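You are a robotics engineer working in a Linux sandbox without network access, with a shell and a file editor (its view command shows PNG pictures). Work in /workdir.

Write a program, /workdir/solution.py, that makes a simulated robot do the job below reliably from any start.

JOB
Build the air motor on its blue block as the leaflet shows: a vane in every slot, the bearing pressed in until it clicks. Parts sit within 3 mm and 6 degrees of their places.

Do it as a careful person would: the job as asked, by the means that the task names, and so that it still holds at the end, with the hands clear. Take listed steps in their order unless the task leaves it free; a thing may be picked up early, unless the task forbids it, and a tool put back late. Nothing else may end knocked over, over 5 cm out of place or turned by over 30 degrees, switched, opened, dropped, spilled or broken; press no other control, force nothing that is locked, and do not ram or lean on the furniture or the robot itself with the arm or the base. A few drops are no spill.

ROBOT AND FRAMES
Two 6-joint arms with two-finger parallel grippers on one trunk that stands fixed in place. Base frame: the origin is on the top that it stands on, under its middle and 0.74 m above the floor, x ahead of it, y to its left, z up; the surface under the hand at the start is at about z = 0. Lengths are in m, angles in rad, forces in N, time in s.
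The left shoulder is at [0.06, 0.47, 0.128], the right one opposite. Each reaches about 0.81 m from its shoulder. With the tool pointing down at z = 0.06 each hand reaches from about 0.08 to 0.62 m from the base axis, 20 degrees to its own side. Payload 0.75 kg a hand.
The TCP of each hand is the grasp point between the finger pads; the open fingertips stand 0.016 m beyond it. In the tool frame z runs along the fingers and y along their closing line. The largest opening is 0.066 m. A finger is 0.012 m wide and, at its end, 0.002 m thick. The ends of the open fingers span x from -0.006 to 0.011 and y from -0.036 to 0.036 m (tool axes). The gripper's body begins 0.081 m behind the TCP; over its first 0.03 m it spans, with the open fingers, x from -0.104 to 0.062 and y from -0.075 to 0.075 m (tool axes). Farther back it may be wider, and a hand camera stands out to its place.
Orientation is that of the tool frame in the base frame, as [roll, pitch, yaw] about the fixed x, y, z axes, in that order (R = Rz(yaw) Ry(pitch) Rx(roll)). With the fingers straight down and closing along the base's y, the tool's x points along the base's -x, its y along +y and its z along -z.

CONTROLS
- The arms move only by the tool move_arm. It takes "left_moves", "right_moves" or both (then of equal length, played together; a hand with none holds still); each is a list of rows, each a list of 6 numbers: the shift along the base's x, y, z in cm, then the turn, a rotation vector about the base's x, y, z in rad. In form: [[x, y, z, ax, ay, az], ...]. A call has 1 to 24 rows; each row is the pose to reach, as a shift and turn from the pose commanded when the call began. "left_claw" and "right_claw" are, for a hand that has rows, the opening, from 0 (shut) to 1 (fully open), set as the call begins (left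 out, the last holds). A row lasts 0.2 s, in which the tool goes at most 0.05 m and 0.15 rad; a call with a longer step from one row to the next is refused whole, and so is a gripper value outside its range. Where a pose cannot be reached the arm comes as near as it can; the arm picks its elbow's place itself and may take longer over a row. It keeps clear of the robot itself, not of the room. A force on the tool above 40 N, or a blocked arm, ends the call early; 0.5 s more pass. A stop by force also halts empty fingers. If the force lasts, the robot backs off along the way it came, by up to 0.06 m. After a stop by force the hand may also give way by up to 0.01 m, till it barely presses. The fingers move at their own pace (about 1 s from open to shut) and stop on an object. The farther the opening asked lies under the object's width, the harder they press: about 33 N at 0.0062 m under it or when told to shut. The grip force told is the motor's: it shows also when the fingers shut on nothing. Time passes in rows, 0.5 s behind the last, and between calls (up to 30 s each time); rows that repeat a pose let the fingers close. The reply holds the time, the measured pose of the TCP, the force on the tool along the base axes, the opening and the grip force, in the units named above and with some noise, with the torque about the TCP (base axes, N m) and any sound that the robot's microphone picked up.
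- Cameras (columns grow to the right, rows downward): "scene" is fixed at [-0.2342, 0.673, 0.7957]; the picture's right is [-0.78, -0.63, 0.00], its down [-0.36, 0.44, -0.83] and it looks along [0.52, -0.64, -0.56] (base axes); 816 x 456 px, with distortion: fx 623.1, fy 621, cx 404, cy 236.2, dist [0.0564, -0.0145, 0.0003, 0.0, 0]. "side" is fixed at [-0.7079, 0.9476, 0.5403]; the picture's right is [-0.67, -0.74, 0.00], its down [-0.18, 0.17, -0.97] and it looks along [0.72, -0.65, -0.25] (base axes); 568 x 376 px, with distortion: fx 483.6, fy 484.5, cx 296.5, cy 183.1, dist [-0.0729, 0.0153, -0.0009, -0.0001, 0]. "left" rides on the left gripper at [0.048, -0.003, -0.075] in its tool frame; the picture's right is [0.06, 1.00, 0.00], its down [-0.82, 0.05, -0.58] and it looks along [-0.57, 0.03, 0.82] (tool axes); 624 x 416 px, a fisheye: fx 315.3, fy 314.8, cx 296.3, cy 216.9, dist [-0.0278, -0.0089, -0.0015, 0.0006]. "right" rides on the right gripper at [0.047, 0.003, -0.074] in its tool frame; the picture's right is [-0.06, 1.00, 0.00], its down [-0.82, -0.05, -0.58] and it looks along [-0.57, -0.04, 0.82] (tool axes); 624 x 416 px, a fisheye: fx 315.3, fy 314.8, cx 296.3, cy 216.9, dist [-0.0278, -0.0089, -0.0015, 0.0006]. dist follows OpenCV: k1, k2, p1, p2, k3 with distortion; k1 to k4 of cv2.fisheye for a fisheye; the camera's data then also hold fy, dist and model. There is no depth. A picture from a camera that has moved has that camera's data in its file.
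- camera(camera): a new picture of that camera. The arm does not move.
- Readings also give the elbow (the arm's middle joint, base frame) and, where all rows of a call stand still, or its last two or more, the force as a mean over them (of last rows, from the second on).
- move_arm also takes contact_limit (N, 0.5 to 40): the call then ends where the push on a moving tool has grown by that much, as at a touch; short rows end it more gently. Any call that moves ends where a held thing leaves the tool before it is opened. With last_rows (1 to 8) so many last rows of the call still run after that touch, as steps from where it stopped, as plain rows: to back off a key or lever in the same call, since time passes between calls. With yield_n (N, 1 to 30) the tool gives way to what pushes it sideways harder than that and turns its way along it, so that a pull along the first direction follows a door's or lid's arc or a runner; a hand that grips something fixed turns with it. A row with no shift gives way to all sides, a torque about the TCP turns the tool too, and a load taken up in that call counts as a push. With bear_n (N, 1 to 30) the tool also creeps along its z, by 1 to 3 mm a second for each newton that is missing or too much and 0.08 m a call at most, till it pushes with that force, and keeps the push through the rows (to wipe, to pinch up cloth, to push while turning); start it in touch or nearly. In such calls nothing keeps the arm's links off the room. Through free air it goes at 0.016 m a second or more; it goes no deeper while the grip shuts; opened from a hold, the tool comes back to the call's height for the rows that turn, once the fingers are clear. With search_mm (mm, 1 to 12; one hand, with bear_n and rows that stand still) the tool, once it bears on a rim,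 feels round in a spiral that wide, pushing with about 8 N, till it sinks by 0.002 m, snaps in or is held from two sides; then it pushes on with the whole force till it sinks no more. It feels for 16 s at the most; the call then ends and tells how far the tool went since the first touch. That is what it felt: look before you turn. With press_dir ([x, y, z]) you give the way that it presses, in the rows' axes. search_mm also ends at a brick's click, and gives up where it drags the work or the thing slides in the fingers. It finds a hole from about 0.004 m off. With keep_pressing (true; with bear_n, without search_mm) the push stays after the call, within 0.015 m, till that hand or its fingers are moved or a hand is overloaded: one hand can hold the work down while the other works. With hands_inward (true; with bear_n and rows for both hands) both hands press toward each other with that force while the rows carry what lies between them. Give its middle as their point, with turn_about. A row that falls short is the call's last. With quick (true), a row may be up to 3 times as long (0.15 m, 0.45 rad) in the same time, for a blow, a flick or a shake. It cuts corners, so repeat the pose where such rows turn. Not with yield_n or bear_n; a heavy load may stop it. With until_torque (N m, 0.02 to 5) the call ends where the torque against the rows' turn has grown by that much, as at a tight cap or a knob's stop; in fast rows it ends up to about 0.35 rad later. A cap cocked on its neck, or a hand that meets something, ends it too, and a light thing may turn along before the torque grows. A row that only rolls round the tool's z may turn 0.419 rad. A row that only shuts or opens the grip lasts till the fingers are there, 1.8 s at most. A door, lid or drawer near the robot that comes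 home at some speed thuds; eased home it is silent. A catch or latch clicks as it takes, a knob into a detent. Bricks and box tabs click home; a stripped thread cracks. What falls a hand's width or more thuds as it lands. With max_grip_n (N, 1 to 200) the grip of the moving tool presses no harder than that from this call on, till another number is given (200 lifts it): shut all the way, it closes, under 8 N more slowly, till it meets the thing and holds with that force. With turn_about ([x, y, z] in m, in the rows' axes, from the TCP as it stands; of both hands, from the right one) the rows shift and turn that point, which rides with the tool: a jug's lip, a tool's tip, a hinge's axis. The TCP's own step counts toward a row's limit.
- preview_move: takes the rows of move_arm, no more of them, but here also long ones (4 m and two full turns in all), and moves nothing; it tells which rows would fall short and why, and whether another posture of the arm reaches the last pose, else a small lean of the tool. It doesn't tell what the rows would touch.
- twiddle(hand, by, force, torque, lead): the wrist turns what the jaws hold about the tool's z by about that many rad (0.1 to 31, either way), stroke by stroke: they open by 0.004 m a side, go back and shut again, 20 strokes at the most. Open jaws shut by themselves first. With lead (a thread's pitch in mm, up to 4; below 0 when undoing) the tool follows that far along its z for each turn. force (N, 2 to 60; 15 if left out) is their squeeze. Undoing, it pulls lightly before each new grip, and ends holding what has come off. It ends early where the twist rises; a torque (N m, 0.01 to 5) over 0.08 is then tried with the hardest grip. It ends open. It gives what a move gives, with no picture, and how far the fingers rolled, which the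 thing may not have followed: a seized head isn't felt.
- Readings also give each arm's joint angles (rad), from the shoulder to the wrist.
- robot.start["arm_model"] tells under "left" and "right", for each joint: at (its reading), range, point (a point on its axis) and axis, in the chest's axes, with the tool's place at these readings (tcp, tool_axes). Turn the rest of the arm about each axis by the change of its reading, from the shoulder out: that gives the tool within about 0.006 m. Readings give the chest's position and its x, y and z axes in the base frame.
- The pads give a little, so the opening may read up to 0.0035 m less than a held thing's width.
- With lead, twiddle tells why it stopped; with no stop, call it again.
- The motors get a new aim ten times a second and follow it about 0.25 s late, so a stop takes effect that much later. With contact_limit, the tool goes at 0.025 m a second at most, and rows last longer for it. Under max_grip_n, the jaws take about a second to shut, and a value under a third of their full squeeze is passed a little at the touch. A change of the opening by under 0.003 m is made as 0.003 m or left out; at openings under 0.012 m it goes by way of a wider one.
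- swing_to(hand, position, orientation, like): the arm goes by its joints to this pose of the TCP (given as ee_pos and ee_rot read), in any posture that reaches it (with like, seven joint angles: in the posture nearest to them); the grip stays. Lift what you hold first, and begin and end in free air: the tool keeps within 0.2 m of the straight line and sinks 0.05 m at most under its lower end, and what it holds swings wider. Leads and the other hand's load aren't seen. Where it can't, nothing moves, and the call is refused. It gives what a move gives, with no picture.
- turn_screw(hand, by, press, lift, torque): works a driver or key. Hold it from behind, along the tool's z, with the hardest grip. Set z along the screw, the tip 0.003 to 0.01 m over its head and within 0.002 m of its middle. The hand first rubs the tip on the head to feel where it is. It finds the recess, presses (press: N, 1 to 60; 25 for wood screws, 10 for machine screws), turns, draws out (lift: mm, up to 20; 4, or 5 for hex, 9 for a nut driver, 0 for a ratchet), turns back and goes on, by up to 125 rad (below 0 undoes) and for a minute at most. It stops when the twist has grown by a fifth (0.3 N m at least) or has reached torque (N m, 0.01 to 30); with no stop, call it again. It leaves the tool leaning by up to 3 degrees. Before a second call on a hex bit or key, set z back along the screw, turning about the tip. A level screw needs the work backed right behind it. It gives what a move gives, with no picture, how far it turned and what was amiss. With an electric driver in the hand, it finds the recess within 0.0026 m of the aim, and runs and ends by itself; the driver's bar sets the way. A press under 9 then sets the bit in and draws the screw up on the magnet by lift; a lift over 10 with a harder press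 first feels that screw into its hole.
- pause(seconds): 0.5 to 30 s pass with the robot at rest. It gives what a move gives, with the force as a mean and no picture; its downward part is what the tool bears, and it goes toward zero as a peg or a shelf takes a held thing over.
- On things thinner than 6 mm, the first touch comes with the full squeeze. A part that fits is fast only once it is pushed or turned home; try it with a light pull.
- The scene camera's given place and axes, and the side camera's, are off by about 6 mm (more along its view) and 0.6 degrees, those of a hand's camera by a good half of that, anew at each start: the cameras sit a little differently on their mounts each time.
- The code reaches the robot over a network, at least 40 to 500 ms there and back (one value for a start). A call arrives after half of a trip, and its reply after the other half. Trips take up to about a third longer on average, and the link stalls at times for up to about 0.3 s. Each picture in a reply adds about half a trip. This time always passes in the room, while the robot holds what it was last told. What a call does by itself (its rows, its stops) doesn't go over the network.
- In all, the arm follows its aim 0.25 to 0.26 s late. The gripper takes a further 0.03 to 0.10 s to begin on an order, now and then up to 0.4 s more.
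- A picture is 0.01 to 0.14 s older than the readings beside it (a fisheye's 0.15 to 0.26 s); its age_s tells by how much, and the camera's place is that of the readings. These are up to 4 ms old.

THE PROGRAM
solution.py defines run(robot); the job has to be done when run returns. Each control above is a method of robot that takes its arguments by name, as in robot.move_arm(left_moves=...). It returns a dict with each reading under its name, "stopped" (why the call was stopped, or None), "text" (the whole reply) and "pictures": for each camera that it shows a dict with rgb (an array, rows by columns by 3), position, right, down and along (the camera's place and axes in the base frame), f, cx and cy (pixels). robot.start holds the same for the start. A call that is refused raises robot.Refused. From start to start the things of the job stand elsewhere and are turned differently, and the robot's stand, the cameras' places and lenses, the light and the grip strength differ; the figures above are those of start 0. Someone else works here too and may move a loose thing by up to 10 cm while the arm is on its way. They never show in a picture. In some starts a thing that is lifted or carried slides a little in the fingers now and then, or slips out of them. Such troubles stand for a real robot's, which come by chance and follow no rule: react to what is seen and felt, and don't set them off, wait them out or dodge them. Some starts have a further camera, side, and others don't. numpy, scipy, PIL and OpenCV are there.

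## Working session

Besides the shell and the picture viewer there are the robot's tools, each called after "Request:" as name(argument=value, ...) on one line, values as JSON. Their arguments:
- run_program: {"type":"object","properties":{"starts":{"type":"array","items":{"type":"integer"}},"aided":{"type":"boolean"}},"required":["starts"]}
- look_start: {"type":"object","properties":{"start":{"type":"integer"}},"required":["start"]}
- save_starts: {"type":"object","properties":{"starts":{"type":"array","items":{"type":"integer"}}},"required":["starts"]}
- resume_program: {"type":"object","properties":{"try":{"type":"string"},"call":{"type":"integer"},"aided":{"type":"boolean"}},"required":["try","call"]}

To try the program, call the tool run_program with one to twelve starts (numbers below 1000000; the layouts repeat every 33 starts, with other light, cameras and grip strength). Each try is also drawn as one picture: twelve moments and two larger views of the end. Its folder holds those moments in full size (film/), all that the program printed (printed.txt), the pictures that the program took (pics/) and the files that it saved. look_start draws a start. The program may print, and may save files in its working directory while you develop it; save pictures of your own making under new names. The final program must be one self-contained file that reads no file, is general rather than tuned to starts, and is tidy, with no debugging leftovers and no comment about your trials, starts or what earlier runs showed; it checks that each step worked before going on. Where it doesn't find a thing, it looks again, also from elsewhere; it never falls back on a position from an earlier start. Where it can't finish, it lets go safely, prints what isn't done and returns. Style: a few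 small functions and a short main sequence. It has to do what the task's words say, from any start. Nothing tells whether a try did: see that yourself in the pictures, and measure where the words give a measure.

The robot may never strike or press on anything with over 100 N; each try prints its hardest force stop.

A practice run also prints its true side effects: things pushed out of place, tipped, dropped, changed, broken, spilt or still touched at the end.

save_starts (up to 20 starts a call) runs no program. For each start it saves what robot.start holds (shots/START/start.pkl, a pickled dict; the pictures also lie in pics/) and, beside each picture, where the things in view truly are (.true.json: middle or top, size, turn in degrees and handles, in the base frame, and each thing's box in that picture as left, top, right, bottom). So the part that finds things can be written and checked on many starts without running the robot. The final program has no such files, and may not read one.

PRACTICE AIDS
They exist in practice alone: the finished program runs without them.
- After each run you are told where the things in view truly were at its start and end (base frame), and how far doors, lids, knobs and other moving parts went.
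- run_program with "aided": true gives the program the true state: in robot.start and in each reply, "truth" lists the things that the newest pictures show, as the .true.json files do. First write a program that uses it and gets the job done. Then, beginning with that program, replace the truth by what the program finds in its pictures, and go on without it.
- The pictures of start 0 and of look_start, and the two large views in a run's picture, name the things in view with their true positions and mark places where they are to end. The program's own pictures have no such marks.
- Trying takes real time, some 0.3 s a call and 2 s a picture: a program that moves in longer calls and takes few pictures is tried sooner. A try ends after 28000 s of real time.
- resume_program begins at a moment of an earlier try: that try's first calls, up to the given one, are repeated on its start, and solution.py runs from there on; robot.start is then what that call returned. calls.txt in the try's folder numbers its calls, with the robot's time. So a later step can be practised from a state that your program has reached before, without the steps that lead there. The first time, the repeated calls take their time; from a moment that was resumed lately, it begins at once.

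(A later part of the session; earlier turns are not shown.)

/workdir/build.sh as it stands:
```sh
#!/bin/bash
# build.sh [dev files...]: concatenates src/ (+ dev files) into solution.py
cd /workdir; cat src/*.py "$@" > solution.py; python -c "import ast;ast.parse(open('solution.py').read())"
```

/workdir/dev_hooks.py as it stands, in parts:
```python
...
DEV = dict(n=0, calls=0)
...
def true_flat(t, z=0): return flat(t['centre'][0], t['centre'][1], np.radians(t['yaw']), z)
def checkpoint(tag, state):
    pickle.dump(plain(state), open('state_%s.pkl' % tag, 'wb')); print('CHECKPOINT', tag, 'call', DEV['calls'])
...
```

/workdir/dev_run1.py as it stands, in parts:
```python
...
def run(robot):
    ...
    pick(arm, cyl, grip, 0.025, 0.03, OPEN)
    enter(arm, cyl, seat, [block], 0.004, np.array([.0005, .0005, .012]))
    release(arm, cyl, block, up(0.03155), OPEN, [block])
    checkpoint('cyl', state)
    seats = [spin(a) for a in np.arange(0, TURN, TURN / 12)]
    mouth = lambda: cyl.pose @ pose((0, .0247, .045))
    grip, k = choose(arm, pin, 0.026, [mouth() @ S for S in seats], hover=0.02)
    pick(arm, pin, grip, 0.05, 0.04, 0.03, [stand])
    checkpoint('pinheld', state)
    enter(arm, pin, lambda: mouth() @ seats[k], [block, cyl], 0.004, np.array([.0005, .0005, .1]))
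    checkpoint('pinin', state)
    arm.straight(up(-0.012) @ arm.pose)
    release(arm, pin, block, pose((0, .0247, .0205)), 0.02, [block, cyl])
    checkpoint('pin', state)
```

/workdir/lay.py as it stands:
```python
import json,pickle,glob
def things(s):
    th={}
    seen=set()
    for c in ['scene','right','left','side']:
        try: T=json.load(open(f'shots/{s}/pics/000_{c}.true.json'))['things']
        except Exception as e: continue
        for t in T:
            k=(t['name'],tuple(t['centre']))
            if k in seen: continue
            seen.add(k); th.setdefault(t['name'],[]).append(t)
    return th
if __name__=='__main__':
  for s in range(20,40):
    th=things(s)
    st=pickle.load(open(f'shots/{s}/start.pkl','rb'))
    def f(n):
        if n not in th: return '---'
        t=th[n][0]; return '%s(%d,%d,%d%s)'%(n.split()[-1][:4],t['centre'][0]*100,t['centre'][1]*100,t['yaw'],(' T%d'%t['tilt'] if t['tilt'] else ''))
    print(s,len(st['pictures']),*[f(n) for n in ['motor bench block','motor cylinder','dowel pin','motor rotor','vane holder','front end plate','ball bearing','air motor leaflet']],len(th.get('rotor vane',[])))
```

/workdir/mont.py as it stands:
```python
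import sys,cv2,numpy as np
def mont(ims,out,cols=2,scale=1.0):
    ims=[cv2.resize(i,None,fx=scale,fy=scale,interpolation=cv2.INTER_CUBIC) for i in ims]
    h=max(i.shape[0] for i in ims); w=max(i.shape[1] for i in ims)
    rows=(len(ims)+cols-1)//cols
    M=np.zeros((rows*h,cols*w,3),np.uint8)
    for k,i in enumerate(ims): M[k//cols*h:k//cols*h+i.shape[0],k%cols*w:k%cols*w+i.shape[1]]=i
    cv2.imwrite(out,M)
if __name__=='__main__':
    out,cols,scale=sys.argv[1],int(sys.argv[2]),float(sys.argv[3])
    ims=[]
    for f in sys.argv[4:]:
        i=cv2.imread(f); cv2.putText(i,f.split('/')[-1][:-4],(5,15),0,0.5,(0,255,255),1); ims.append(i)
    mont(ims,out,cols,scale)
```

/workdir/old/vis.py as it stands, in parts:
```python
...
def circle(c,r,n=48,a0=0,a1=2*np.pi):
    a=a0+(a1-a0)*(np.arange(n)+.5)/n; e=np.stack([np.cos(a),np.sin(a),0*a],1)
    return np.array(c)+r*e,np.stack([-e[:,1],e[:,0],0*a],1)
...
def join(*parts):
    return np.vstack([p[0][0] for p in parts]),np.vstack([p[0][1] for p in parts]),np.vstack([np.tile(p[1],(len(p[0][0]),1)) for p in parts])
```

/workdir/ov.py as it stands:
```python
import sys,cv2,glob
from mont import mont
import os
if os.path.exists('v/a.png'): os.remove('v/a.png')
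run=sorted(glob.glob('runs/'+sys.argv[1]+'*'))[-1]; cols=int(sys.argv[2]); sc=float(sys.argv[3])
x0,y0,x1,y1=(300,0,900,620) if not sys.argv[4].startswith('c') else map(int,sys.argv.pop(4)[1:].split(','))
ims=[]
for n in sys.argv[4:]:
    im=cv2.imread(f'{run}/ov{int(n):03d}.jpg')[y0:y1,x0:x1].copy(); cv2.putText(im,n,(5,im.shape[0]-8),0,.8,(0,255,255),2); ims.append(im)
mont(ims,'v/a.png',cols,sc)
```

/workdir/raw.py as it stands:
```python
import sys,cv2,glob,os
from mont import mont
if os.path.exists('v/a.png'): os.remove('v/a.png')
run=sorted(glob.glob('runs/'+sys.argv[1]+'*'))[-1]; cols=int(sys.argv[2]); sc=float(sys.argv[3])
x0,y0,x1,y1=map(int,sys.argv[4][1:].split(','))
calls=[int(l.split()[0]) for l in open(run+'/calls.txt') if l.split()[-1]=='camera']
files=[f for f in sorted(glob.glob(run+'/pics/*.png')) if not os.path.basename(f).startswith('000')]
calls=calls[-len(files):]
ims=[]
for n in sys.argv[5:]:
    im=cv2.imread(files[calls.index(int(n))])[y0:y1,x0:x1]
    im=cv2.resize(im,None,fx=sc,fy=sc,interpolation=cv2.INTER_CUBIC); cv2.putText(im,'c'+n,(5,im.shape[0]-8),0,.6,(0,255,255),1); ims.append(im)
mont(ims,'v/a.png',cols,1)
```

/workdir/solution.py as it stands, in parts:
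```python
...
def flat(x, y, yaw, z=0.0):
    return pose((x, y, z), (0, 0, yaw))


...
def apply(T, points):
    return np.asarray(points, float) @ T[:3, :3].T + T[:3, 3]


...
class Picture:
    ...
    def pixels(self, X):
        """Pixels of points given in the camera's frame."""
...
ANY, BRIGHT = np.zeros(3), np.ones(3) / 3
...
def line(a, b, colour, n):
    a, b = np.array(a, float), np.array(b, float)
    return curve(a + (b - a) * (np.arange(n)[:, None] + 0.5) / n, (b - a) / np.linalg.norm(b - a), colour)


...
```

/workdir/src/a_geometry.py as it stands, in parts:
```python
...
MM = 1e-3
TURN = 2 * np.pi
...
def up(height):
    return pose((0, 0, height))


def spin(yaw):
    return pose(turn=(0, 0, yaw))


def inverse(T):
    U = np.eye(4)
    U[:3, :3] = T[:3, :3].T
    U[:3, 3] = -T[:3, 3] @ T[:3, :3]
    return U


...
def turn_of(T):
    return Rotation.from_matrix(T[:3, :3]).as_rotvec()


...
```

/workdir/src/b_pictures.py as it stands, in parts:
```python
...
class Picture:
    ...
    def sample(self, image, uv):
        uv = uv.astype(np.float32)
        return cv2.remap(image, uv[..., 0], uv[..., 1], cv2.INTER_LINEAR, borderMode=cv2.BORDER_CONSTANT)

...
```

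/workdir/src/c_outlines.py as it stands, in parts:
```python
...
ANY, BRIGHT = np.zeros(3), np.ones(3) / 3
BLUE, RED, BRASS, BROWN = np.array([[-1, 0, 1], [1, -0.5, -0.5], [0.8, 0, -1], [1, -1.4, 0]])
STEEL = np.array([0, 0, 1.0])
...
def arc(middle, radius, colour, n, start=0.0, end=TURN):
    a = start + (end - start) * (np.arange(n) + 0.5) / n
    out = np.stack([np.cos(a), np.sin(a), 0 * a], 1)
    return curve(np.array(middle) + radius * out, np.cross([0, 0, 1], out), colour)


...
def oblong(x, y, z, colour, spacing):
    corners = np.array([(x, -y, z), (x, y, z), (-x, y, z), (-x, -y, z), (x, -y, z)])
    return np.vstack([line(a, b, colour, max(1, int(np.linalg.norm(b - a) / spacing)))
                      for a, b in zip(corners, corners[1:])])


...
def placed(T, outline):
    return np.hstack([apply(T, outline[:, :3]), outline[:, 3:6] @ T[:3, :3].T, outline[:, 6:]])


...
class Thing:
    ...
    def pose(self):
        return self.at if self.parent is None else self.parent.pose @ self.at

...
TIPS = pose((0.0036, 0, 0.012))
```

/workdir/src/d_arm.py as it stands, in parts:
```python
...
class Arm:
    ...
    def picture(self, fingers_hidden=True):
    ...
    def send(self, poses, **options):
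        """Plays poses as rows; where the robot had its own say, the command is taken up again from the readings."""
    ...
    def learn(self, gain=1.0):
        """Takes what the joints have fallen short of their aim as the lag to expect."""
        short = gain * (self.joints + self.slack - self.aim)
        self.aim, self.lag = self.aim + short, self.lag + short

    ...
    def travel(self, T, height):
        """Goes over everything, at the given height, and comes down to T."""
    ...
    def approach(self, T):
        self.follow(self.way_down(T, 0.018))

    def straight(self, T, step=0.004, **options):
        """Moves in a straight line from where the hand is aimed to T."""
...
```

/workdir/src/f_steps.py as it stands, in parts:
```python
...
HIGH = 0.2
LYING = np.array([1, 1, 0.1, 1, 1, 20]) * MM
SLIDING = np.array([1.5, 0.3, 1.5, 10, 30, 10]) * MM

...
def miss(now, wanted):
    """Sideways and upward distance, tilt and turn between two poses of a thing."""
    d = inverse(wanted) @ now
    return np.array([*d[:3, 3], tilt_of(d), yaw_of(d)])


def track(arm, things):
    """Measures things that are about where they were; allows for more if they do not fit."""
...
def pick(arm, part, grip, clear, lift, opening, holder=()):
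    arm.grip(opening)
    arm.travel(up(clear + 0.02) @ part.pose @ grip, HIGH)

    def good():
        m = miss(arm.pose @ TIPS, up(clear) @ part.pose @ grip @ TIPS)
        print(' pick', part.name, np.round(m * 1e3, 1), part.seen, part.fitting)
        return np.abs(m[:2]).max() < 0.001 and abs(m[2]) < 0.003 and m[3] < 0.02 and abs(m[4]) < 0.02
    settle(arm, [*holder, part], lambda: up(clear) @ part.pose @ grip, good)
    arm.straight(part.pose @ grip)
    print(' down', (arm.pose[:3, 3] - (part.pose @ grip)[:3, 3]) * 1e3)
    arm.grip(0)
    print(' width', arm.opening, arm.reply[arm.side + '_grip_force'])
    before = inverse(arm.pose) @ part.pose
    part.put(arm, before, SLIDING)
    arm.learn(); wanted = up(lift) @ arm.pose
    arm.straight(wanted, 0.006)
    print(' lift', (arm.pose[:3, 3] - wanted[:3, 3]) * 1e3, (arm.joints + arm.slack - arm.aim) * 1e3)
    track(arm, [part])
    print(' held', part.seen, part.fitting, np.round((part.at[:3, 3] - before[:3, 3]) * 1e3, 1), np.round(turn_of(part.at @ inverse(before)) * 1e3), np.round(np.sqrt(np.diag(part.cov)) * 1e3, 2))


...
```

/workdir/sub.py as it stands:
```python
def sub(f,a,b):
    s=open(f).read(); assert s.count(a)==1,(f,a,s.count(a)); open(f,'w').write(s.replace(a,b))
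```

Request:
run_program(starts=[0], aided=true)

```text
start 0: the program ran to its end; ended at 136 s after 73 calls; force stops 0; side effects: none; picture: runs/013_start0/film.png
truly, at the start (base frame, m): motor bench block middle [0.304, -0.149, 0.017], turned 176.0 degrees; motor cylinder middle [0.36, -0.007, 0.023], turned 37.0 degrees; dowel pin middle [0.164, 0.082, 0.039], turned -120.0 degrees; motor rotor middle [0.117, -0.018, 0.042], turned -88.0 degrees; rotor vane middle [0.266, -0.291, 0.028], turned 23.0 degrees; rotor vane middle [0.279, -0.324, 0.028], turned 23.0 degrees; rotor vane middle [0.293, -0.357, 0.028], turned 23.0 degrees; rotor vane middle [0.307, -0.391, 0.028], turned 23.0 degrees; rotor vane middle [0.321, -0.424, 0.028], turned 23.0 degrees; rotor vane middle [0.335, -0.457, 0.028], turned 23.0 degrees; front end plate middle [0.127, -0.32, 0.006], turned 47.0 degrees; ball bearing middle [0.512, -0.399, 0.004], turned 157.0 degrees; vane holder middle [0.3, -0.374, 0.009], turned -67.0 degrees; fuse stand middle [0.275, 0.74, 0.007], turned 0.0 degrees; air motor leaflet middle [0.565, -0.068, 0.133], turned -88.0 degrees
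truly, at the end (base frame, m): motor bench block middle [0.304, -0.149, 0.017], turned 176.0 degrees; motor cylinder middle [0.304, -0.15, 0.053], turned 176.0 degrees; dowel pin middle [0.305, -0.168, 0.104], turned -160.0 degrees; motor rotor middle [0.117, -0.018, 0.042], turned -88.0 degrees; rotor vane middle [0.266, -0.291, 0.028], turned 23.0 degrees; rotor vane middle [0.279, -0.324, 0.028], turned 23.0 degrees; rotor vane middle [0.293, -0.357, 0.028], turned 23.0 degrees; rotor vane middle [0.307, -0.391, 0.028], turned 23.0 degrees; rotor vane middle [0.321, -0.424, 0.028], turned 23.0 degrees; rotor vane middle [0.335, -0.457, 0.028], turned 23.0 degrees; front end plate middle [0.127, -0.32, 0.006], turned 47.0 degrees; ball bearing middle [0.512, -0.399, 0.004], turned 157.0 degrees; vane holder middle [0.3, -0.374, 0.009], turned -67.0 degrees; air motor leaflet middle [0.565, -0.068, 0.133], turned -88.0 degrees; rotor holder middle [0.183, 0.115, 0.01], turned -120.0 degrees; fuse stand middle [0.275, 0.74, 0.007], turned 0.0 degrees
.4]
[6 c14]calibrate [(168, 162), (76, 76)] [ 11.1  -0.3  -5.6 -30.1   2.4 -50.7  -0.2   0.4   2.6  -1.3  -8.9   2.6  -0.3  -1.4]
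[7 c17]calibrate [(160, 156), (76, 66)] [ 10.4  -0.6  -4.1 -29.5   1.8 -50.9  -0.3  -0.5   2.7  -1.3  -8.9   2.7  -0.5  -1.4]
CHECKPOINT cal call 17
[8 c21] pick motor cylinder [ 0.6 -2.3 -9.5 23.5  2.3] 134 111
[9 c23] pick motor cylinder [ 0.5  0.5 -1.4  8.4  1.4] 134 110
 down [ 1.18 -0.26 -0.76]
 width 0.0576 32.9
 lift [ -1.14  -2.37 -10.9 ] [-1.1  13.2  12.16  1.3  -5.08 -1.38]
[10 c27] held 116 97 [-0.1  0.1 -0.9] [ 4. -0.  2.] [0.1  0.04 0.18 2.36 1.71 3.55]
[11 c30] over motor cylinder [ 0.72 -1.29 17.04 30.69 -3.78] [(71, 68), (117, 54)] [0.11 0.05 0.21 2.27 2.2  3.81]
[12 c32] over motor cylinder [-0.76  1.31  2.71  2.59  0.61] [(50, 50), (117, 53)] [0.11 0.05 0.24 2.42 2.12 3.6 ]
[13 c34] over motor cylinder [-0.46 -0.12  2.92 14.5  -0.93] [(64, 64), (117, 67)] [0.12 0.05 0.21 2.43 2.36 3.49]
[14 c36] in motor cylinder [-1.    0.29 -2.42 25.97 -0.62] [2.4, 1.9, 10.7]
[15 c39] placed motor cylinder [ 0.02 -0.68 -0.51  0.33 25.15] 134 113
CHECKPOINT cyl call 39
[16 c44] pick dowel pin [ -3.1   0.8 -10.5  18.2  -3.9] 56 42
[17 c46] pick dowel pin [-0.7 -0.2 -3.9  5.3  1.7] 56 40
[18 c48] pick dowel pin [-0.2  0.4  4.7  4.6  1.3] 56 42
[19 c50] pick dowel pin [-0.   0.3  2.6  4.2 -0.6] 56 42
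 down [-1.    0.51  4.69]
 width 0.0028 32.9
 lift [-0.38  0.51  3.78] [-0.76 -2.39 -8.09  4.5   6.08  1.27]
[20 c54] held 20 14 [-1.8  0.1 -0.6] [ 0. -6.  0.] [ 0.77  0.12  1.14  3.6  10.81 10.2 ]
CHECKPOINT pinheld call 54
[21 c57][22 c57] over dowel pin [-3.32 -1.39 21.61 27.65  3.66] [(88, 78), (96, 68), (18, 15)] [ 1.35  0.16  2.01  3.86 18.54 18.23]
[23 c59] over dowel pin [ 0.3   0.85  3.1   4.9  -0.61] [(83, 73), (75, 48), (19, 13)] [ 1.33  0.14  1.96  3.05 18.8  18.2 ]
[24 c61] over dowel pin [-0.93 -0.9   3.85  2.85  1.2 ] [(83, 72), (83, 59), (19, 15)] [ 1.31  0.14  1.9   2.78 17.45 18.23]
[25 c63] over dowel pin [ 0.59 -0.16  3.79  5.02  0.81] [(83, 71), (79, 53), (19, 14)] [ 1.27  0.14  1.84  2.55 16.51 18.31]
[26 c65] over dowel pin [ 0.02 -0.66  4.44  1.86  0.46] [(83, 74), (80, 54), (19, 14)] [ 1.25  0.13  1.79  2.46 16.89 18.4 ]
[27 c67] over dowel pin [ 0.07 -0.23  3.52  2.66  3.25] [(83, 76), (77, 53), (19, 14)] [ 1.22  0.13  1.76  2.53 15.94 18.5 ]
[28 c69] in dowel pin [-1.03 -0.68 -1.76  1.82  4.65] [4.6, 6.2, 16.9]
CHECKPOINT pinin call 69
[29 c73] placed dowel pin [0. 0. 0. 0. 0.] 16 10
CHECKPOINT pin call 73
```

```bash
cd /workdir; python ov.py 013 5 1.1 c460,200,720,680 20 22 27 28 29
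```

```text
(no output)
```

View /workdir/v/a.png

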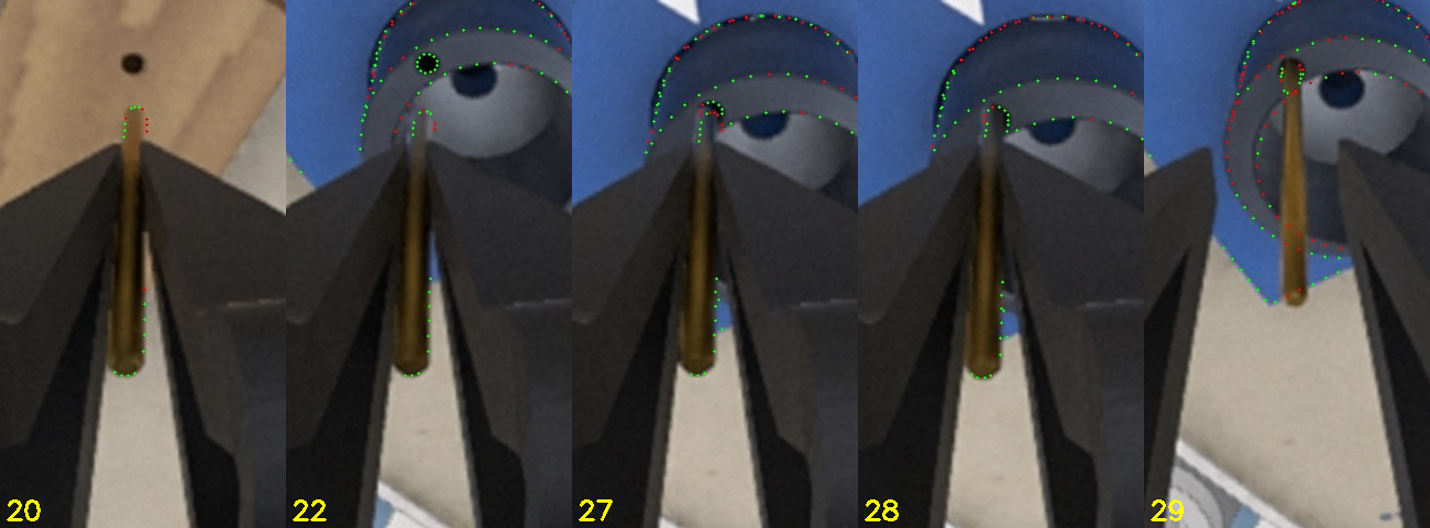

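```bash
cd /workdir; python - <<'E'
from sub import sub
s=open('dev_hooks.py').read(); i=s.index('def checkpoint(')
s=s[:i]+'''class _P(pickle.Pickler):
    def persistent_id(s, o):
        if isinstance(o, Counting): return 'robot'
        if callable(o) and globals().get(getattr(o, '__name__', '')) is o: return 'g:' + o.__name__
class _U(pickle.Unpickler):
    def persistent_load(s, k): return s.robot if k == 'robot' else globals()[k[2:]]
def checkpoint(tag, state):
    _P(open('state_%s.pkl' % tag, 'wb')).dump((state, DEV['calls'])); print('CHECKPOINT', tag, 'call', DEV['calls'])
def restore(robot, run, tag):
    import glob
    u = _U(open(sorted(glob.glob('/workdir/runs/%s*/state_%s.pkl' % (run, tag)))[-1], 'rb')); u.robot = robot
    state, DEV['calls'] = u.load(); return state
'''
open('dev_hooks.py','w').write(s)
f='src/f_steps.py'
sub(f,"""    before = inverse(arm.pose) @ part.pose
""","""    off = inverse(TIPS) @ inverse(arm.pose) @ part.pose @ grip @ TIPS
    before = TIPS @ pose(off[:3, 3] * [1, 0, 1], turn_of(off) * [0, 1, part.name != 'rotor vane']) @ inverse(grip @ TIPS)
""")
sub(f,"SLIDING = np.array([1.5, 0.3, 1.5, 10, 30, 10]) * MM","SLIDING = np.array([1.5, 0.15, 1.5, 8, 30, 10]) * MM")
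s=open('dev_run1.py').read(); i=s.index("    checkpoint('pinheld'")
s=s[:i]+'''    state['k'] = k
    checkpoint('pinheld', state)
    seat = lambda: mouth() @ seats[k]
    arm.travel(up(0.012) @ seat() @ inverse(pin.at), HIGH)
    for off in ((0, 0), (0.0012, 0), (0, -0.0012), (-0.001, 0.001)):
        for i in range(2):
            track(arm, [block, cyl]); arm.learn(); arm.approach(pose((*off, 0.004)) @ seat() @ inverse(pin.at))
        track(arm, [block, cyl]); print('over', miss(pin.pose, seat()) * 1e3)
        t = arm.reply['time_s']
        arm.send([arm.command] * 3, bear_n=8, search_mm=3, press_dir=[0, 0, -1])
        print(arm.reply['time_s'] - t, [l for l in arm.reply['text'].split('\\n') if not l.startswith(('left', 'chest', 'right_j', 'right_e'))])
        track(arm, [block, cyl]); print('in', miss(pin.pose, seat()) * 1e3, miss(cyl.at, up(.03155)) * 1e3)
        arm.straight(up(0.04) @ arm.pose)
'''
open('dev_run1.py','w').write(s)
E
./build.sh dev_hooks.py dev_run1.py
```

```text
(no output)
```

Request:
run_program(starts=[0], aided=true)

```text
start 0: the program crashed; ended at 53 s after 21 calls; force stops 0; side effects: none; picture: runs/014_start0/film.png
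truly, at the start (base frame, m): motor bench block middle [0.304, -0.149, 0.017], turned 176.0 degrees; motor cylinder middle [0.36, -0.007, 0.023], turned 37.0 degrees; dowel pin middle [0.164, 0.082, 0.039], turned -120.0 degrees; motor rotor middle [0.117, -0.018, 0.042], turned -88.0 degrees; rotor vane middle [0.266, -0.291, 0.028], turned 23.0 degrees; rotor vane middle [0.279, -0.324, 0.028], turned 23.0 degrees; rotor vane middle [0.293, -0.357, 0.028], turned 23.0 degrees; rotor vane middle [0.307, -0.391, 0.028], turned 23.0 degrees; rotor vane middle [0.321, -0.424, 0.028], turned 23.0 degrees; rotor vane middle [0.335, -0.457, 0.028], turned 23.0 degrees; front end plate middle [0.127, -0.32, 0.006], turned 47.0 degrees; ball bearing middle [0.512, -0.399, 0.004], turned 157.0 degrees; vane holder middle [0.3, -0.374, 0.009], turned -67.0 degrees; fuse stand middle [0.275, 0.74, 0.007], turned 0.0 degrees; air motor leaflet middle [0.565, -0.068, 0.133], turned -88.0 degrees
truly, at the end (base frame, m): motor bench block middle [0.304, -0.149, 0.017], turned 176.0 degrees; motor cylinder middle [0.328, 0.035, 0.023], turned 35.0 degrees; dowel pin middle [0.164, 0.082, 0.039], turned -120.0 degrees; motor rotor middle [0.117, -0.018, 0.042], turned -88.0 degrees; rotor vane middle [0.266, -0.291, 0.028], turned 23.0 degrees; rotor vane middle [0.279, -0.324, 0.028], turned 23.0 degrees; rotor vane middle [0.293, -0.357, 0.028], turned 23.0 degrees; rotor vane middle [0.307, -0.391, 0.028], turned 23.0 degrees; rotor vane middle [0.321, -0.424, 0.028], turned 23.0 degrees; rotor vane middle [0.335, -0.457, 0.028], turned 23.0 degrees; front end plate middle [0.127, -0.32, 0.006], turned 47.0 degrees; ball bearing middle [0.512, -0.399, 0.004], turned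 157.0 degrees; air motor leaflet middle [0.565, -0.068, 0.133], turned -88.0 degrees; rotor holder middle [0.183, 0.115, 0.01], turned -120.0 degrees; fuse stand middle [0.275, 0.74, 0.007], turned 0.0 degrees; vane holder middle [0.3, -0.374, 0.009], turned -67.0 degrees
[1 c2]calibrate [(162, 162), (76, 75)] [ 11.   -0.2  -3.4 -28.9   2.4 -23.4  -0.   -1.    2.7  -1.4  -8.9   1.9  -0.7  -1.3]
[2 c4]calibrate [(163, 163), (76, 76)] [ 11.9  -0.2  -4.4 -29.7   1.1 -34.3   0.1  -1.    2.7  -1.3  -8.9   2.2  -1.   -1.4]
[3 c6]calibrate [(168, 167), (76, 76)] [ 11.9  -0.3  -4.6 -29.9   2.6 -31.6   0.   -1.1   2.7  -1.3  -8.9   2.2  -0.7  -1.4]
[4 c8]calibrate [(168, 168), (76, 70)] [ 11.7  -0.3  -4.6 -29.8   2.1 -33.2   0.   -1.    2.6  -1.3  -8.9   2.4  -0.4  -1.4]
[5 c11]calibrate [(166, 150), (76, 75)] [ 11.2  -0.4  -5.1 -29.4   2.6 -52.   -0.   -0.4   2.6  -1.3  -8.9   2.4  -0.4  -1.4]
[6 c14]calibrate [(168, 162), (76, 76)] [ 11.5  -0.1  -5.2 -29.5   1.9 -50.7   0.1  -0.5   2.7  -1.3  -8.9   2.6  -0.8  -1.3]
[7 c17]calibrate [(160, 157), (76, 66)] [ 10.6  -0.8  -3.3 -29.3   0.7 -50.7   0.1  -1.3   2.7  -1.3  -8.9   2.6  -0.8  -1.4]
CHECKPOINT cal call 17
[8 c21][9 c21]Traceback (most recent call last):
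  File "<frozen runpy>", line 203, in _run_module_as_main
  File "<frozen runpy>", line 88, in _run_code
  File "solution.py", line 703, in run
    pick(arm, cyl, grip, 0.025, 0.03, OPEN)
    ~~~~^^^^^^^^^^^^^^^^^^^^^^^^^^^^^^^^^^^
  File "solution.py", line 588, in pick
    settle(arm, [*holder, part], lambda: up(clear) @ part.pose @ grip, good)
    ~~~~~~^^^^^^^^^^^^^^^^^^^^^^^^^^^^^^^^^^^^^^^^^^^^^^^^^^^^^^^^^^^^^^^^^^
  File "solution.py", line 572, in settle
    track(arm, things)
    ~~~~~^^^^^^^^^^^^^
  File "solution.py", line 566, in track
    raise Trouble('lost sight')
<run_path>.Trouble: lost sight
```

```bash
cd /workdir
cat > lib.py <<'E'
import glob,pickle,json
exec(''.join(open(f).read() for f in sorted(glob.glob('/workdir/src/*.py'))))
from mont import mont
from lay import things as true_things
np.set_printoptions(precision=2,suppress=True,linewidth=180)
def start(s): return pickle.load(open(f'/workdir/shots/{s}/start.pkl','rb'))
def draw(pic,uvs,scale=2,crop=None):
    im=cv2.resize(pic.rgb[...,::-1].astype(np.uint8),None,fx=scale,fy=scale,interpolation=cv2.INTER_CUBIC)
    for k,uv in enumerate(uvs):
        for u in uv:
            if np.all(np.abs(u)<5000): cv2.circle(im,tuple(int(x) for x in np.round((u+.5)*scale-.5)),1,[(0,255,0),(0,0,255),(0,255,255),(255,0,255)][k%4],-1)
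    if crop is not None: im=im[int(crop[1]*scale):int(crop[3]*scale),int(crop[0]*scale):int(crop[2]*scale)]
    return im
def tflat(t,z=0): return flat(t['centre'][0],t['centre'][1],np.radians(t['yaw']),z)
E
python - <<'E'
from lib import *
ims=[]
for s in range(40):
    t=true_things(s)['air motor leaflet'][0]; print(s,t['centre'],t['size'],t['yaw'],end=' | ')
for s in (0,4,7,13,19,26):
    t=true_things(s)['air motor leaflet'][0]
    pic=Picture(start(s)['pictures']['scene'])
    c=[(-210,-96,0),(210,-96,0),(210,96,265),(-210,96,265),(-210,-96,0)]
    o=np.vstack([line(a,b,ANY,30) for a,b in zip(c,c[1:])])
    ims.append(draw(pic,[pic.pixels(apply(inverse(pic.eye)@tflat(t),o[:,:3]))],1))
mont(ims,'v/a.png',2,0.85)
E
```

```text
0 [0.565, -0.068, 0.133] [0.42, 0.193, 0.265] -88.0 | Traceback (most recent call last):
  File "<stdin>", line 4, in <module>
KeyError: 'air motor leaflet'
```

View /workdir/v/a.png

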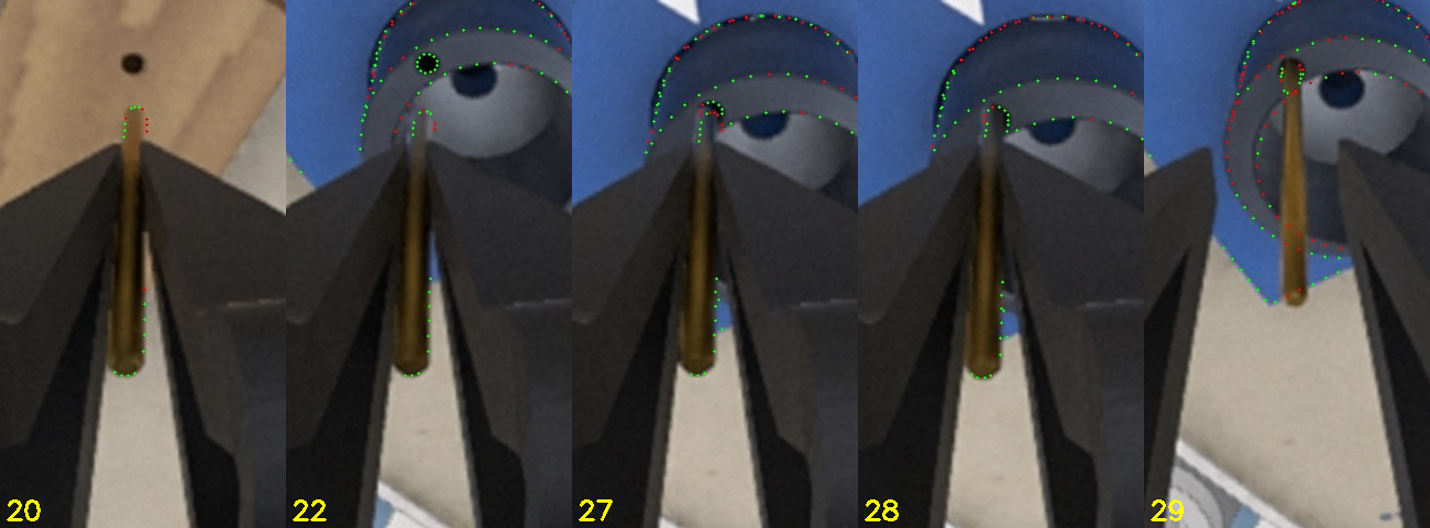

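```bash
cd /workdir; rm -f v/a.png; python - <<'E'
from lib import *
ims=[]
for s in range(40):
    th=true_things(s); n=[k for k in th if 'leaf' in k]
    print(s,[(k[:9],th[k][0]['centre'][:2],th[k][0]['size'],th[k][0]['yaw']) for k in n] if not n or th[n[0]][0]['size']!=[0.42,0.193,0.265] else (th[n[0]][0]['centre'][:2],th[n[0]][0]['yaw']),end=' | ')
for s in (0,1,4,13,19,26):
    th=true_things(s); pic=Picture(start(s)['pictures']['scene']); uv=[]
    if 'air motor leaflet' in th:
        c=[(-210,-96,0),(210,-96,0),(210,96,265),(-210,96,265),(-210,-96,0)]
        o=np.vstack([line(a,b,ANY,30) for a,b in zip(c,c[1:])])
        uv=[pic.pixels(apply(inverse(pic.eye)@tflat(th['air motor leaflet'][0]),o[:,:3]))]
    ims.append(draw(pic,uv,1))
mont(ims,'v/a.png',2,0.85)
E
```

```text
0 ([0.565, -0.068], -88.0) | 1 [] | 2 [] | 3 ([0.491, -0.061], -88.0) | 4 ([0.706, 0.32], 90.0) | 5 ([0.521, -0.124], -92.0) | 6 ([0.586, -0.137], -93.0) | 7 [] | 8 [] | 9 ([0.556, -0.107], -88.0) | 10 ([0.55, -0.095], -84.0) | 11 [] | 12 ([0.606, -0.307], -93.0) | 13 ([0.581, -0.277], -96.0) | 14 ([0.546, -0.114], -93.0) | 15 [] | 16 ([0.619, -0.047], -88.0) | 17 ([0.463, -0.086], -89.0) | 18 [] | 19 ([0.599, 0.006], -90.0) | 20 ([0.566, -0.07], -89.0) | 21 [] | 22 ([0.535, -0.149], -93.0) | 23 ([0.609, -0.083], -90.0) | 24 ([0.524, -0.054], -89.0) | 25 ([0.544, -0.032], -93.0) | 26 [] | 27 ([0.575, 0.03], -90.0) | 28 ([0.575, -0.124], -95.0) | 29 ([0.57, 0.093], -90.0) | 30 ([0.592, 0.051], -89.0) | 31 [] | 32 [] | 33 ([0.565, -0.068], -88.0) | 34 [] | 35 [] | 36 ([0.491, -0.061], -88.0) | 37 ([0.706, 0.32], 90.0) | 38 ([0.521, -0.124], -92.0) | 39 ([0.587, -0.136], -93.0) | 
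```

View /workdir/v/a.png

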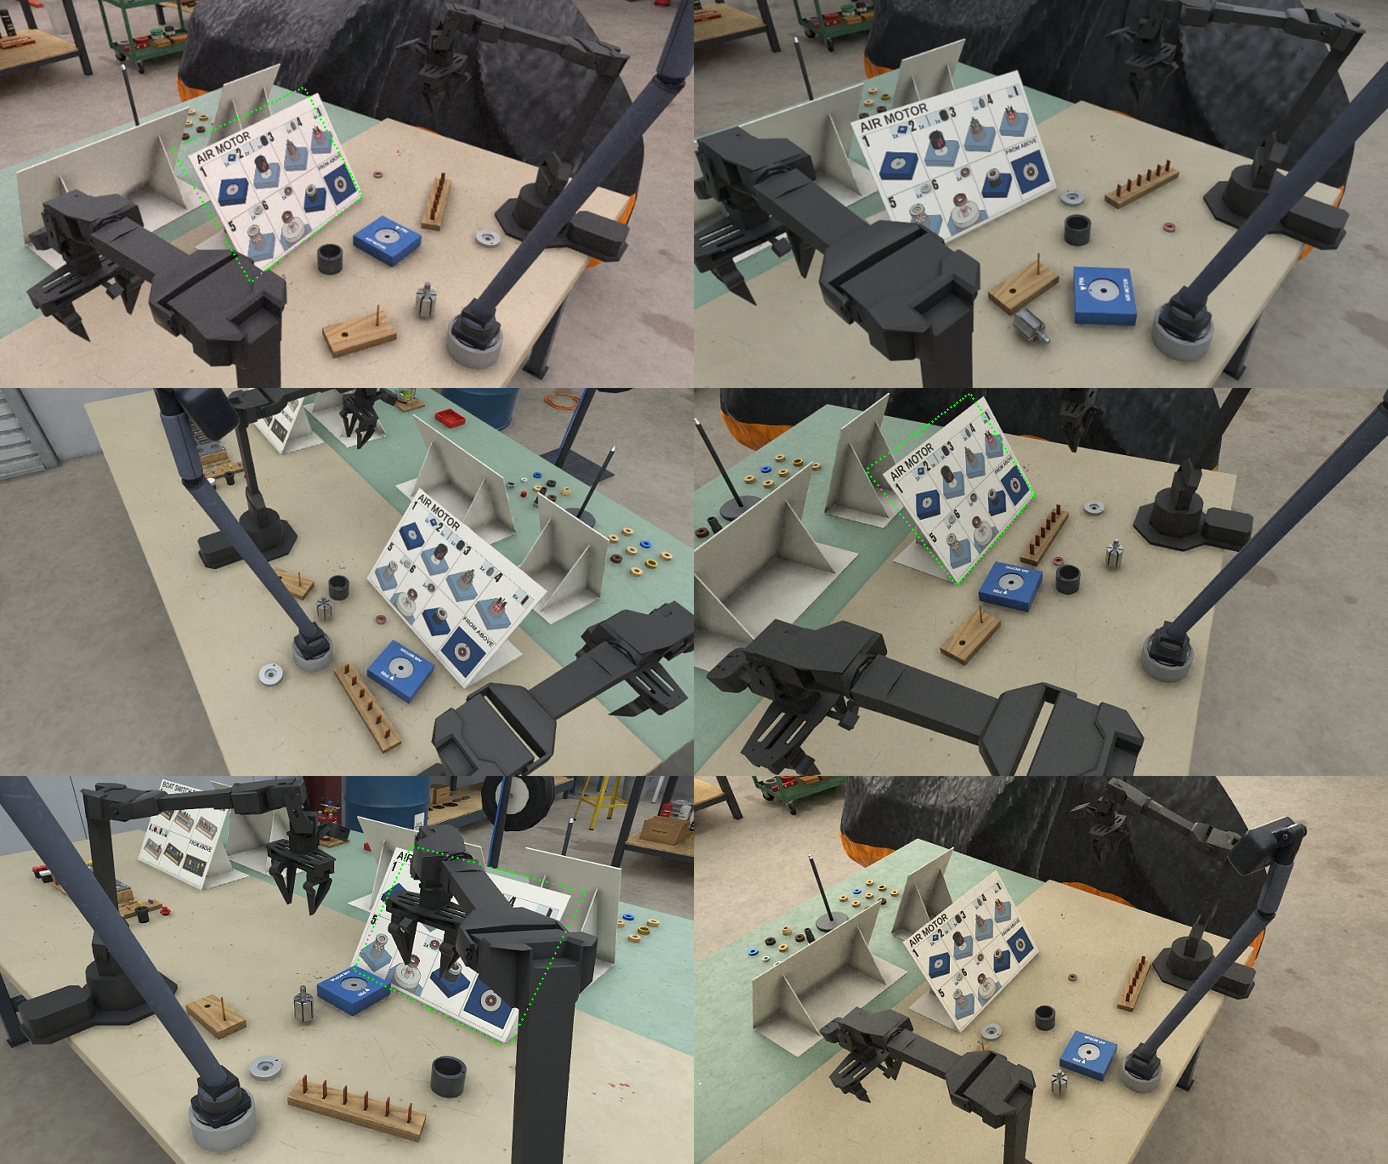

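```bash
cd /workdir; cat > src/e_finding.py <<'E'
# ---------------------------------------------------------------- finding things

TABLE = np.array([(-0.22, -0.68), (0.75, 0.42)])


def search(picture, pattern, turns, step, area, count=3):
    """The best places (score, pose) in an area of the table for a pattern of level edges, tried at each turn."""
    rim = int(np.linalg.norm(pattern[:, :2], axis=1).max() / step) + 2
    xs, ys = [np.arange(low - rim * step, high + rim * step, step) for low, high in np.transpose(area)]
    kinds, kind_of = np.unique(pattern[:, [2, 6, 7, 8]], axis=0, return_inverse=True)
    falls = []
    for z, *colour in kinds:
        uv = picture.pixels(apply(inverse(picture.eye), np.stack(np.meshgrid(xs, ys, z, indexing='ij'), -1)[:, :, 0]))
        plan = cv2.GaussianBlur(picture.sample(np.log(picture.rgb + 12) @ np.float32(colour), uv), (0, 0), 0.8)
        fall = -np.array(np.gradient(plan)) * cv2.erode(picture.sample(picture.mask, uv), np.ones((5, 5)))
        falls.append(fall / (np.hypot(*fall) + 0.025))
    best = np.full((len(xs) - 2 * rim, len(ys) - 2 * rim), -1.0)
    best_turn = np.zeros(best.shape)
    for turn in turns:
        score = np.zeros(best.shape, np.float32)
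        for (x, y, _, tx, ty, *_), kind in zip(placed(spin(turn), pattern).tolist(), kind_of.ravel()):
            i, j = rim + round(x / step), rim + round(y / step)
            fall = falls[kind][:, i:i + best.shape[0], j:j + best.shape[1]]
            score += ty * fall[0] - tx * fall[1]
        best_turn[score > best] = turn
        best = np.maximum(best, score)
    places = []
    for _ in range(count):
        i, j = np.unravel_index(np.argmax(best), best.shape)
        places.append((best[i, j] / len(pattern), flat(xs[i + rim], ys[j + rim], best_turn[i, j])))
        cv2.circle(best, (int(j), int(i)), int(0.03 / step), -1, -1)
    return places


E
cat > t10.py <<'E'
from lib import *
import time,sys
sector=np.vstack([line((9,2.2,56),(18,2.2,56),BRIGHT,3),line((18,-2.2,56),(9,-2.2,56),BRIGHT,3),arc((0,0,56),19.5,STEEL,4,.2,TURN/6-.2)])
PAT={'motor bench block':(np.vstack([oblong(60,55,34,BLUE,8),arc((0,0,32),29,-BLUE,30)]),np.arange(0,np.pi,.07),.003),
'motor cylinder':(np.vstack([arc((0,0,45),29,-BRIGHT,40),arc((0,0,0),29,-BRIGHT,40),arc((0,0,45),29,BLUE,30),arc((0,-2,45),23,-BLUE,20)]),[0],.002),
'front end plate':(np.vstack([arc((0,0,12),29,BLUE,40),arc((0,0,12),29,BRIGHT,30),arc((0,0,6),6.5,-BRIGHT,12)]),[0],.0015),
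'ball bearing':(np.vstack([arc((0,0,8),11.8,RED,30),arc((0,0,8),7.8,-RED,20)]),[0],.0012),
'motor rotor':(np.vstack([placed(spin(k*TURN/6),sector) for k in range(6)]+[arc((0,0,56),19.5,BLUE,24)]),np.arange(0,TURN/6,TURN/48),.0015),
'vane holder':(oblong(112,23,18,-BLUE,7),np.arange(0,np.pi,.05),.003),
'dowel pin':(np.vstack([oblong(65,32,19,-BLUE,7),arc((-30,0,19),6.4,-BRIGHT,12)]),np.arange(0,TURN,.08),.003),
'air motor leaflet':(np.vstack([line((-210,-96,2),(210,-96,2),STEEL,30),line((210,57,262),(-210,57,262),STEEL,30)]),np.arange(-1.85,-1.3,.02),.005)}
if __name__=='__main__':
  for name in sys.argv[1:] or PAT:
    out=[];t0=time.time()
    for s in range(33):
        th=true_things(s)
        if name not in th: continue
        T=tflat(th[name][0])
        if name=='dowel pin': T=T@pose((-.038,0,0))
        pic=Picture(start(s)['pictures']['scene'])
        P=search(pic,*PAT[name],TABLE)
        d=[np.linalg.norm(p[1][:2,3]-T[:2,3]) for p in P]; k=int(np.argmin(d))
        out.append('%d:%.0f/%.0f'%(s,P[0][0]*100,P[1][0]*100) if d[0]<.03 else '[%d rank%d %.0f/%.0f]'%(s,k,P[k][0]*100,P[0][0]*100) if d[k]<.03 else '[%d MISS %.0f]'%(s,P[0][0]*100))
    print(name,'%.1fs'%((time.time()-t0)/33),' '.join(out))
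E
python t10.py
```

```text
motor bench block 0.3s 0:72/38 1:80/42 2:78/53 3:81/37 4:80/39 5:85/36 6:83/43 7:73/42 8:79/37 9:74/43 10:76/39 [11 rank2 36/67] 12:85/36 13:78/38 14:77/37 15:77/43 16:82/45 17:76/42 18:72/39 19:71/45 20:38/35 21:76/50 22:79/36 23:76/29 24:75/41 25:76/43 26:79/38 27:75/43 28:79/37 29:86/30 30:79/30 31:81/38 32:77/35
motor cylinder 0.1s 0:46/36 1:53/29 2:59/27 3:55/31 4:46/35 5:48/31 6:47/32 7:53/31 8:48/30 9:56/30 10:54/32 [11 MISS 55] 12:47/36 13:47/38 14:43/36 15:53/30 16:50/30 [17 MISS 54] 18:50/28 19:49/32 20:47/33 21:51/32 [22 MISS 26] 23:57/35 24:52/31 25:55/33 26:48/33 27:46/37 28:31/27 29:49/38 30:45/36 31:46/33 32:42/34
front end plate 0.1s 0:65/32 1:51/33 2:72/28 3:69/33 4:72/29 5:72/27 6:60/34 7:56/32 8:68/28 9:67/30 10:53/26 [11 MISS 56] 12:68/30 13:65/26 14:54/32 15:76/29 16:69/28 17:74/35 18:62/34 19:55/33 20:58/28 21:60/29 22:41/34 23:78/35 24:56/35 25:54/32 26:68/28 27:65/30 28:52/33 29:69/39 30:51/32 31:64/26 32:72/28
ball bearing 0.2s [0 rank2 31/40] 1:55/41 2:65/46 3:70/45 4:60/50 5:70/52 [6 rank2 36/43] 7:52/52 8:60/47 [9 rank1 31/41] 10:60/46 [11 MISS 73] 12:56/41 13:60/36 14:41/37 15:76/49 16:84/47 [17 MISS 70] [18 MISS 38] [19 MISS 39] [20 rank1 33/34] 21:54/47 [22 rank2 31/39] 23:82/29 24:56/51 25:54/37 [26 rank1 35/41] 27:74/25 28:81/43 29:58/55 [30 rank1 42/43] 31:50/35 32:70/41
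motor rotor 0.3s 0:41/28 [1 MISS 28] 2:38/29 3:38/33 4:55/36 5:65/30 [6 MISS 28] 7:48/30 8:43/32 9:43/30 10:39/29 [11 MISS 60] 12:58/31 13:61/32 14:35/32 15:45/37 16:48/32 17:66/29 18:64/34 19:41/31 20:49/33 21:73/29 22:55/32 23:59/33 24:56/36 25:54/29 26:67/35 27:63/33 [28 MISS 30] 29:58/33 [30 MISS 30] 31:44/29 32:70/29
vane holder 0.3s 0:70/60 [1 MISS 47] 2:45/43 3:65/51 5:71/62 [6 MISS 77] 7:69/65 8:52/47 [9 MISS 77] [10 MISS 74] [11 MISS 72] 12:65/51 13:68/63 [14 MISS 78] 15:69/54 16:55/39 [17 MISS 82] [18 MISS 69] 19:46/40 20:48/48 21:69/64 [22 MISS 75] 23:52/38 [24 MISS 82] [25 rank1 67/68] 26:67/61 [27 MISS 81] 28:68/51 29:70/68 30:58/55 [31 rank2 47/63] [32 rank1 72/75]
dowel pin 0.4s 0:52/40 [1 rank2 50/53] [2 MISS 65] 3:62/57 [4 rank1 50/52] 5:72/52 6:60/48 [7 rank1 50/50] 8:61/56 9:55/55 [10 rank1 53/54] [11 MISS 56] 12:67/58 13:54/53 [14 MISS 55] [15 rank1 55/56] [16 MISS 64] [17 MISS 60] [18 rank2 55/66] [19 MISS 58] 20:66/59 21:65/44 [22 MISS 51] [23 rank2 54/62] [24 MISS 60] 25:55/44 [26 MISS 45] 27:60/51 [28 rank2 47/49] 29:75/65 [30 MISS 66] 31:69/56 32:74/52
air motor leaflet 0.0s 0:75/74 3:75/75 5:78/74 6:86/79 9:71/67 10:84/77 12:86/78 13:84/81 14:85/77 16:64/57 [17 MISS 61] [19 MISS 55] 20:86/78 22:87/80 [23 MISS 55] 24:85/78 [25 rank1 49/49] [27 MISS 46] 28:54/49 29:57/54 30:66/63
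```

```bash
cd /workdir; rm -f v/a.png; python - <<'E'
from t10 import *
ims=[]
for s,names in ((11,['motor bench block','vane holder']),(6,['vane holder','ball bearing']),(17,['vane holder','motor cylinder']),(2,['dowel pin']),(24,['dowel pin','vane holder']),(19,['dowel pin','ball bearing'])):
    th=true_things(s); pic=Picture(start(s)['pictures']['scene']); a=[];b=[]
    for n in names:
        T=tflat(th[n][0])
        if n=='dowel pin': T=T@pose((-.038,0,0))
        P=search(pic,*PAT[n],TABLE); print(s,n,[(t['centre'],t['yaw']) for t in th[n]],P[0][1][:2,3])
        a+=list(pic.pixels(apply(inverse(pic.eye)@T,PAT[n][0][:,:3]))); b+=list(pic.pixels(apply(inverse(pic.eye)@P[0][1],PAT[n][0][:,:3])))
    ims.append(draw(pic,[a,b],1))
mont(ims,'v/a.png',2,0.85)
E
```

```text
11 motor bench block [([0.355, -0.111, 0.017], 89.0)] [ 0.38 -0.13]
11 vane holder [([0.193, -0.35, 0.009], -73.0)] [-0.12 -0.58]
6 vane holder [([0.32, -0.364, 0.009], -75.0)] [ 0.49 -0.67]
6 ball bearing [([0.429, -0.379, 0.004], -16.0)] [ 0.68 -0.2 ]
17 vane holder [([0.175, -0.199, 0.009], -100.0)] [ 0.42 -0.59]
17 motor cylinder [([0.282, -0.153, 0.023], -108.0)] [ 0.31 -0.15]
2 dowel pin [([0.294, 0.171, 0.039], -76.0)] [ 0.2  -0.11]
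24 dowel pin [([0.193, 0.202, 0.039], -63.0)] [ 0.5  -0.65]
24 vane holder [([0.178, -0.183, 0.009], -89.0)] [ 0.43 -0.65]
19 dowel pin [([0.152, 0.224, 0.039], -93.0)] [ 0.15 -0.08]
19 ball bearing [([0.46, -0.265, 0.004], -54.0)] [0.75 0.16]
```

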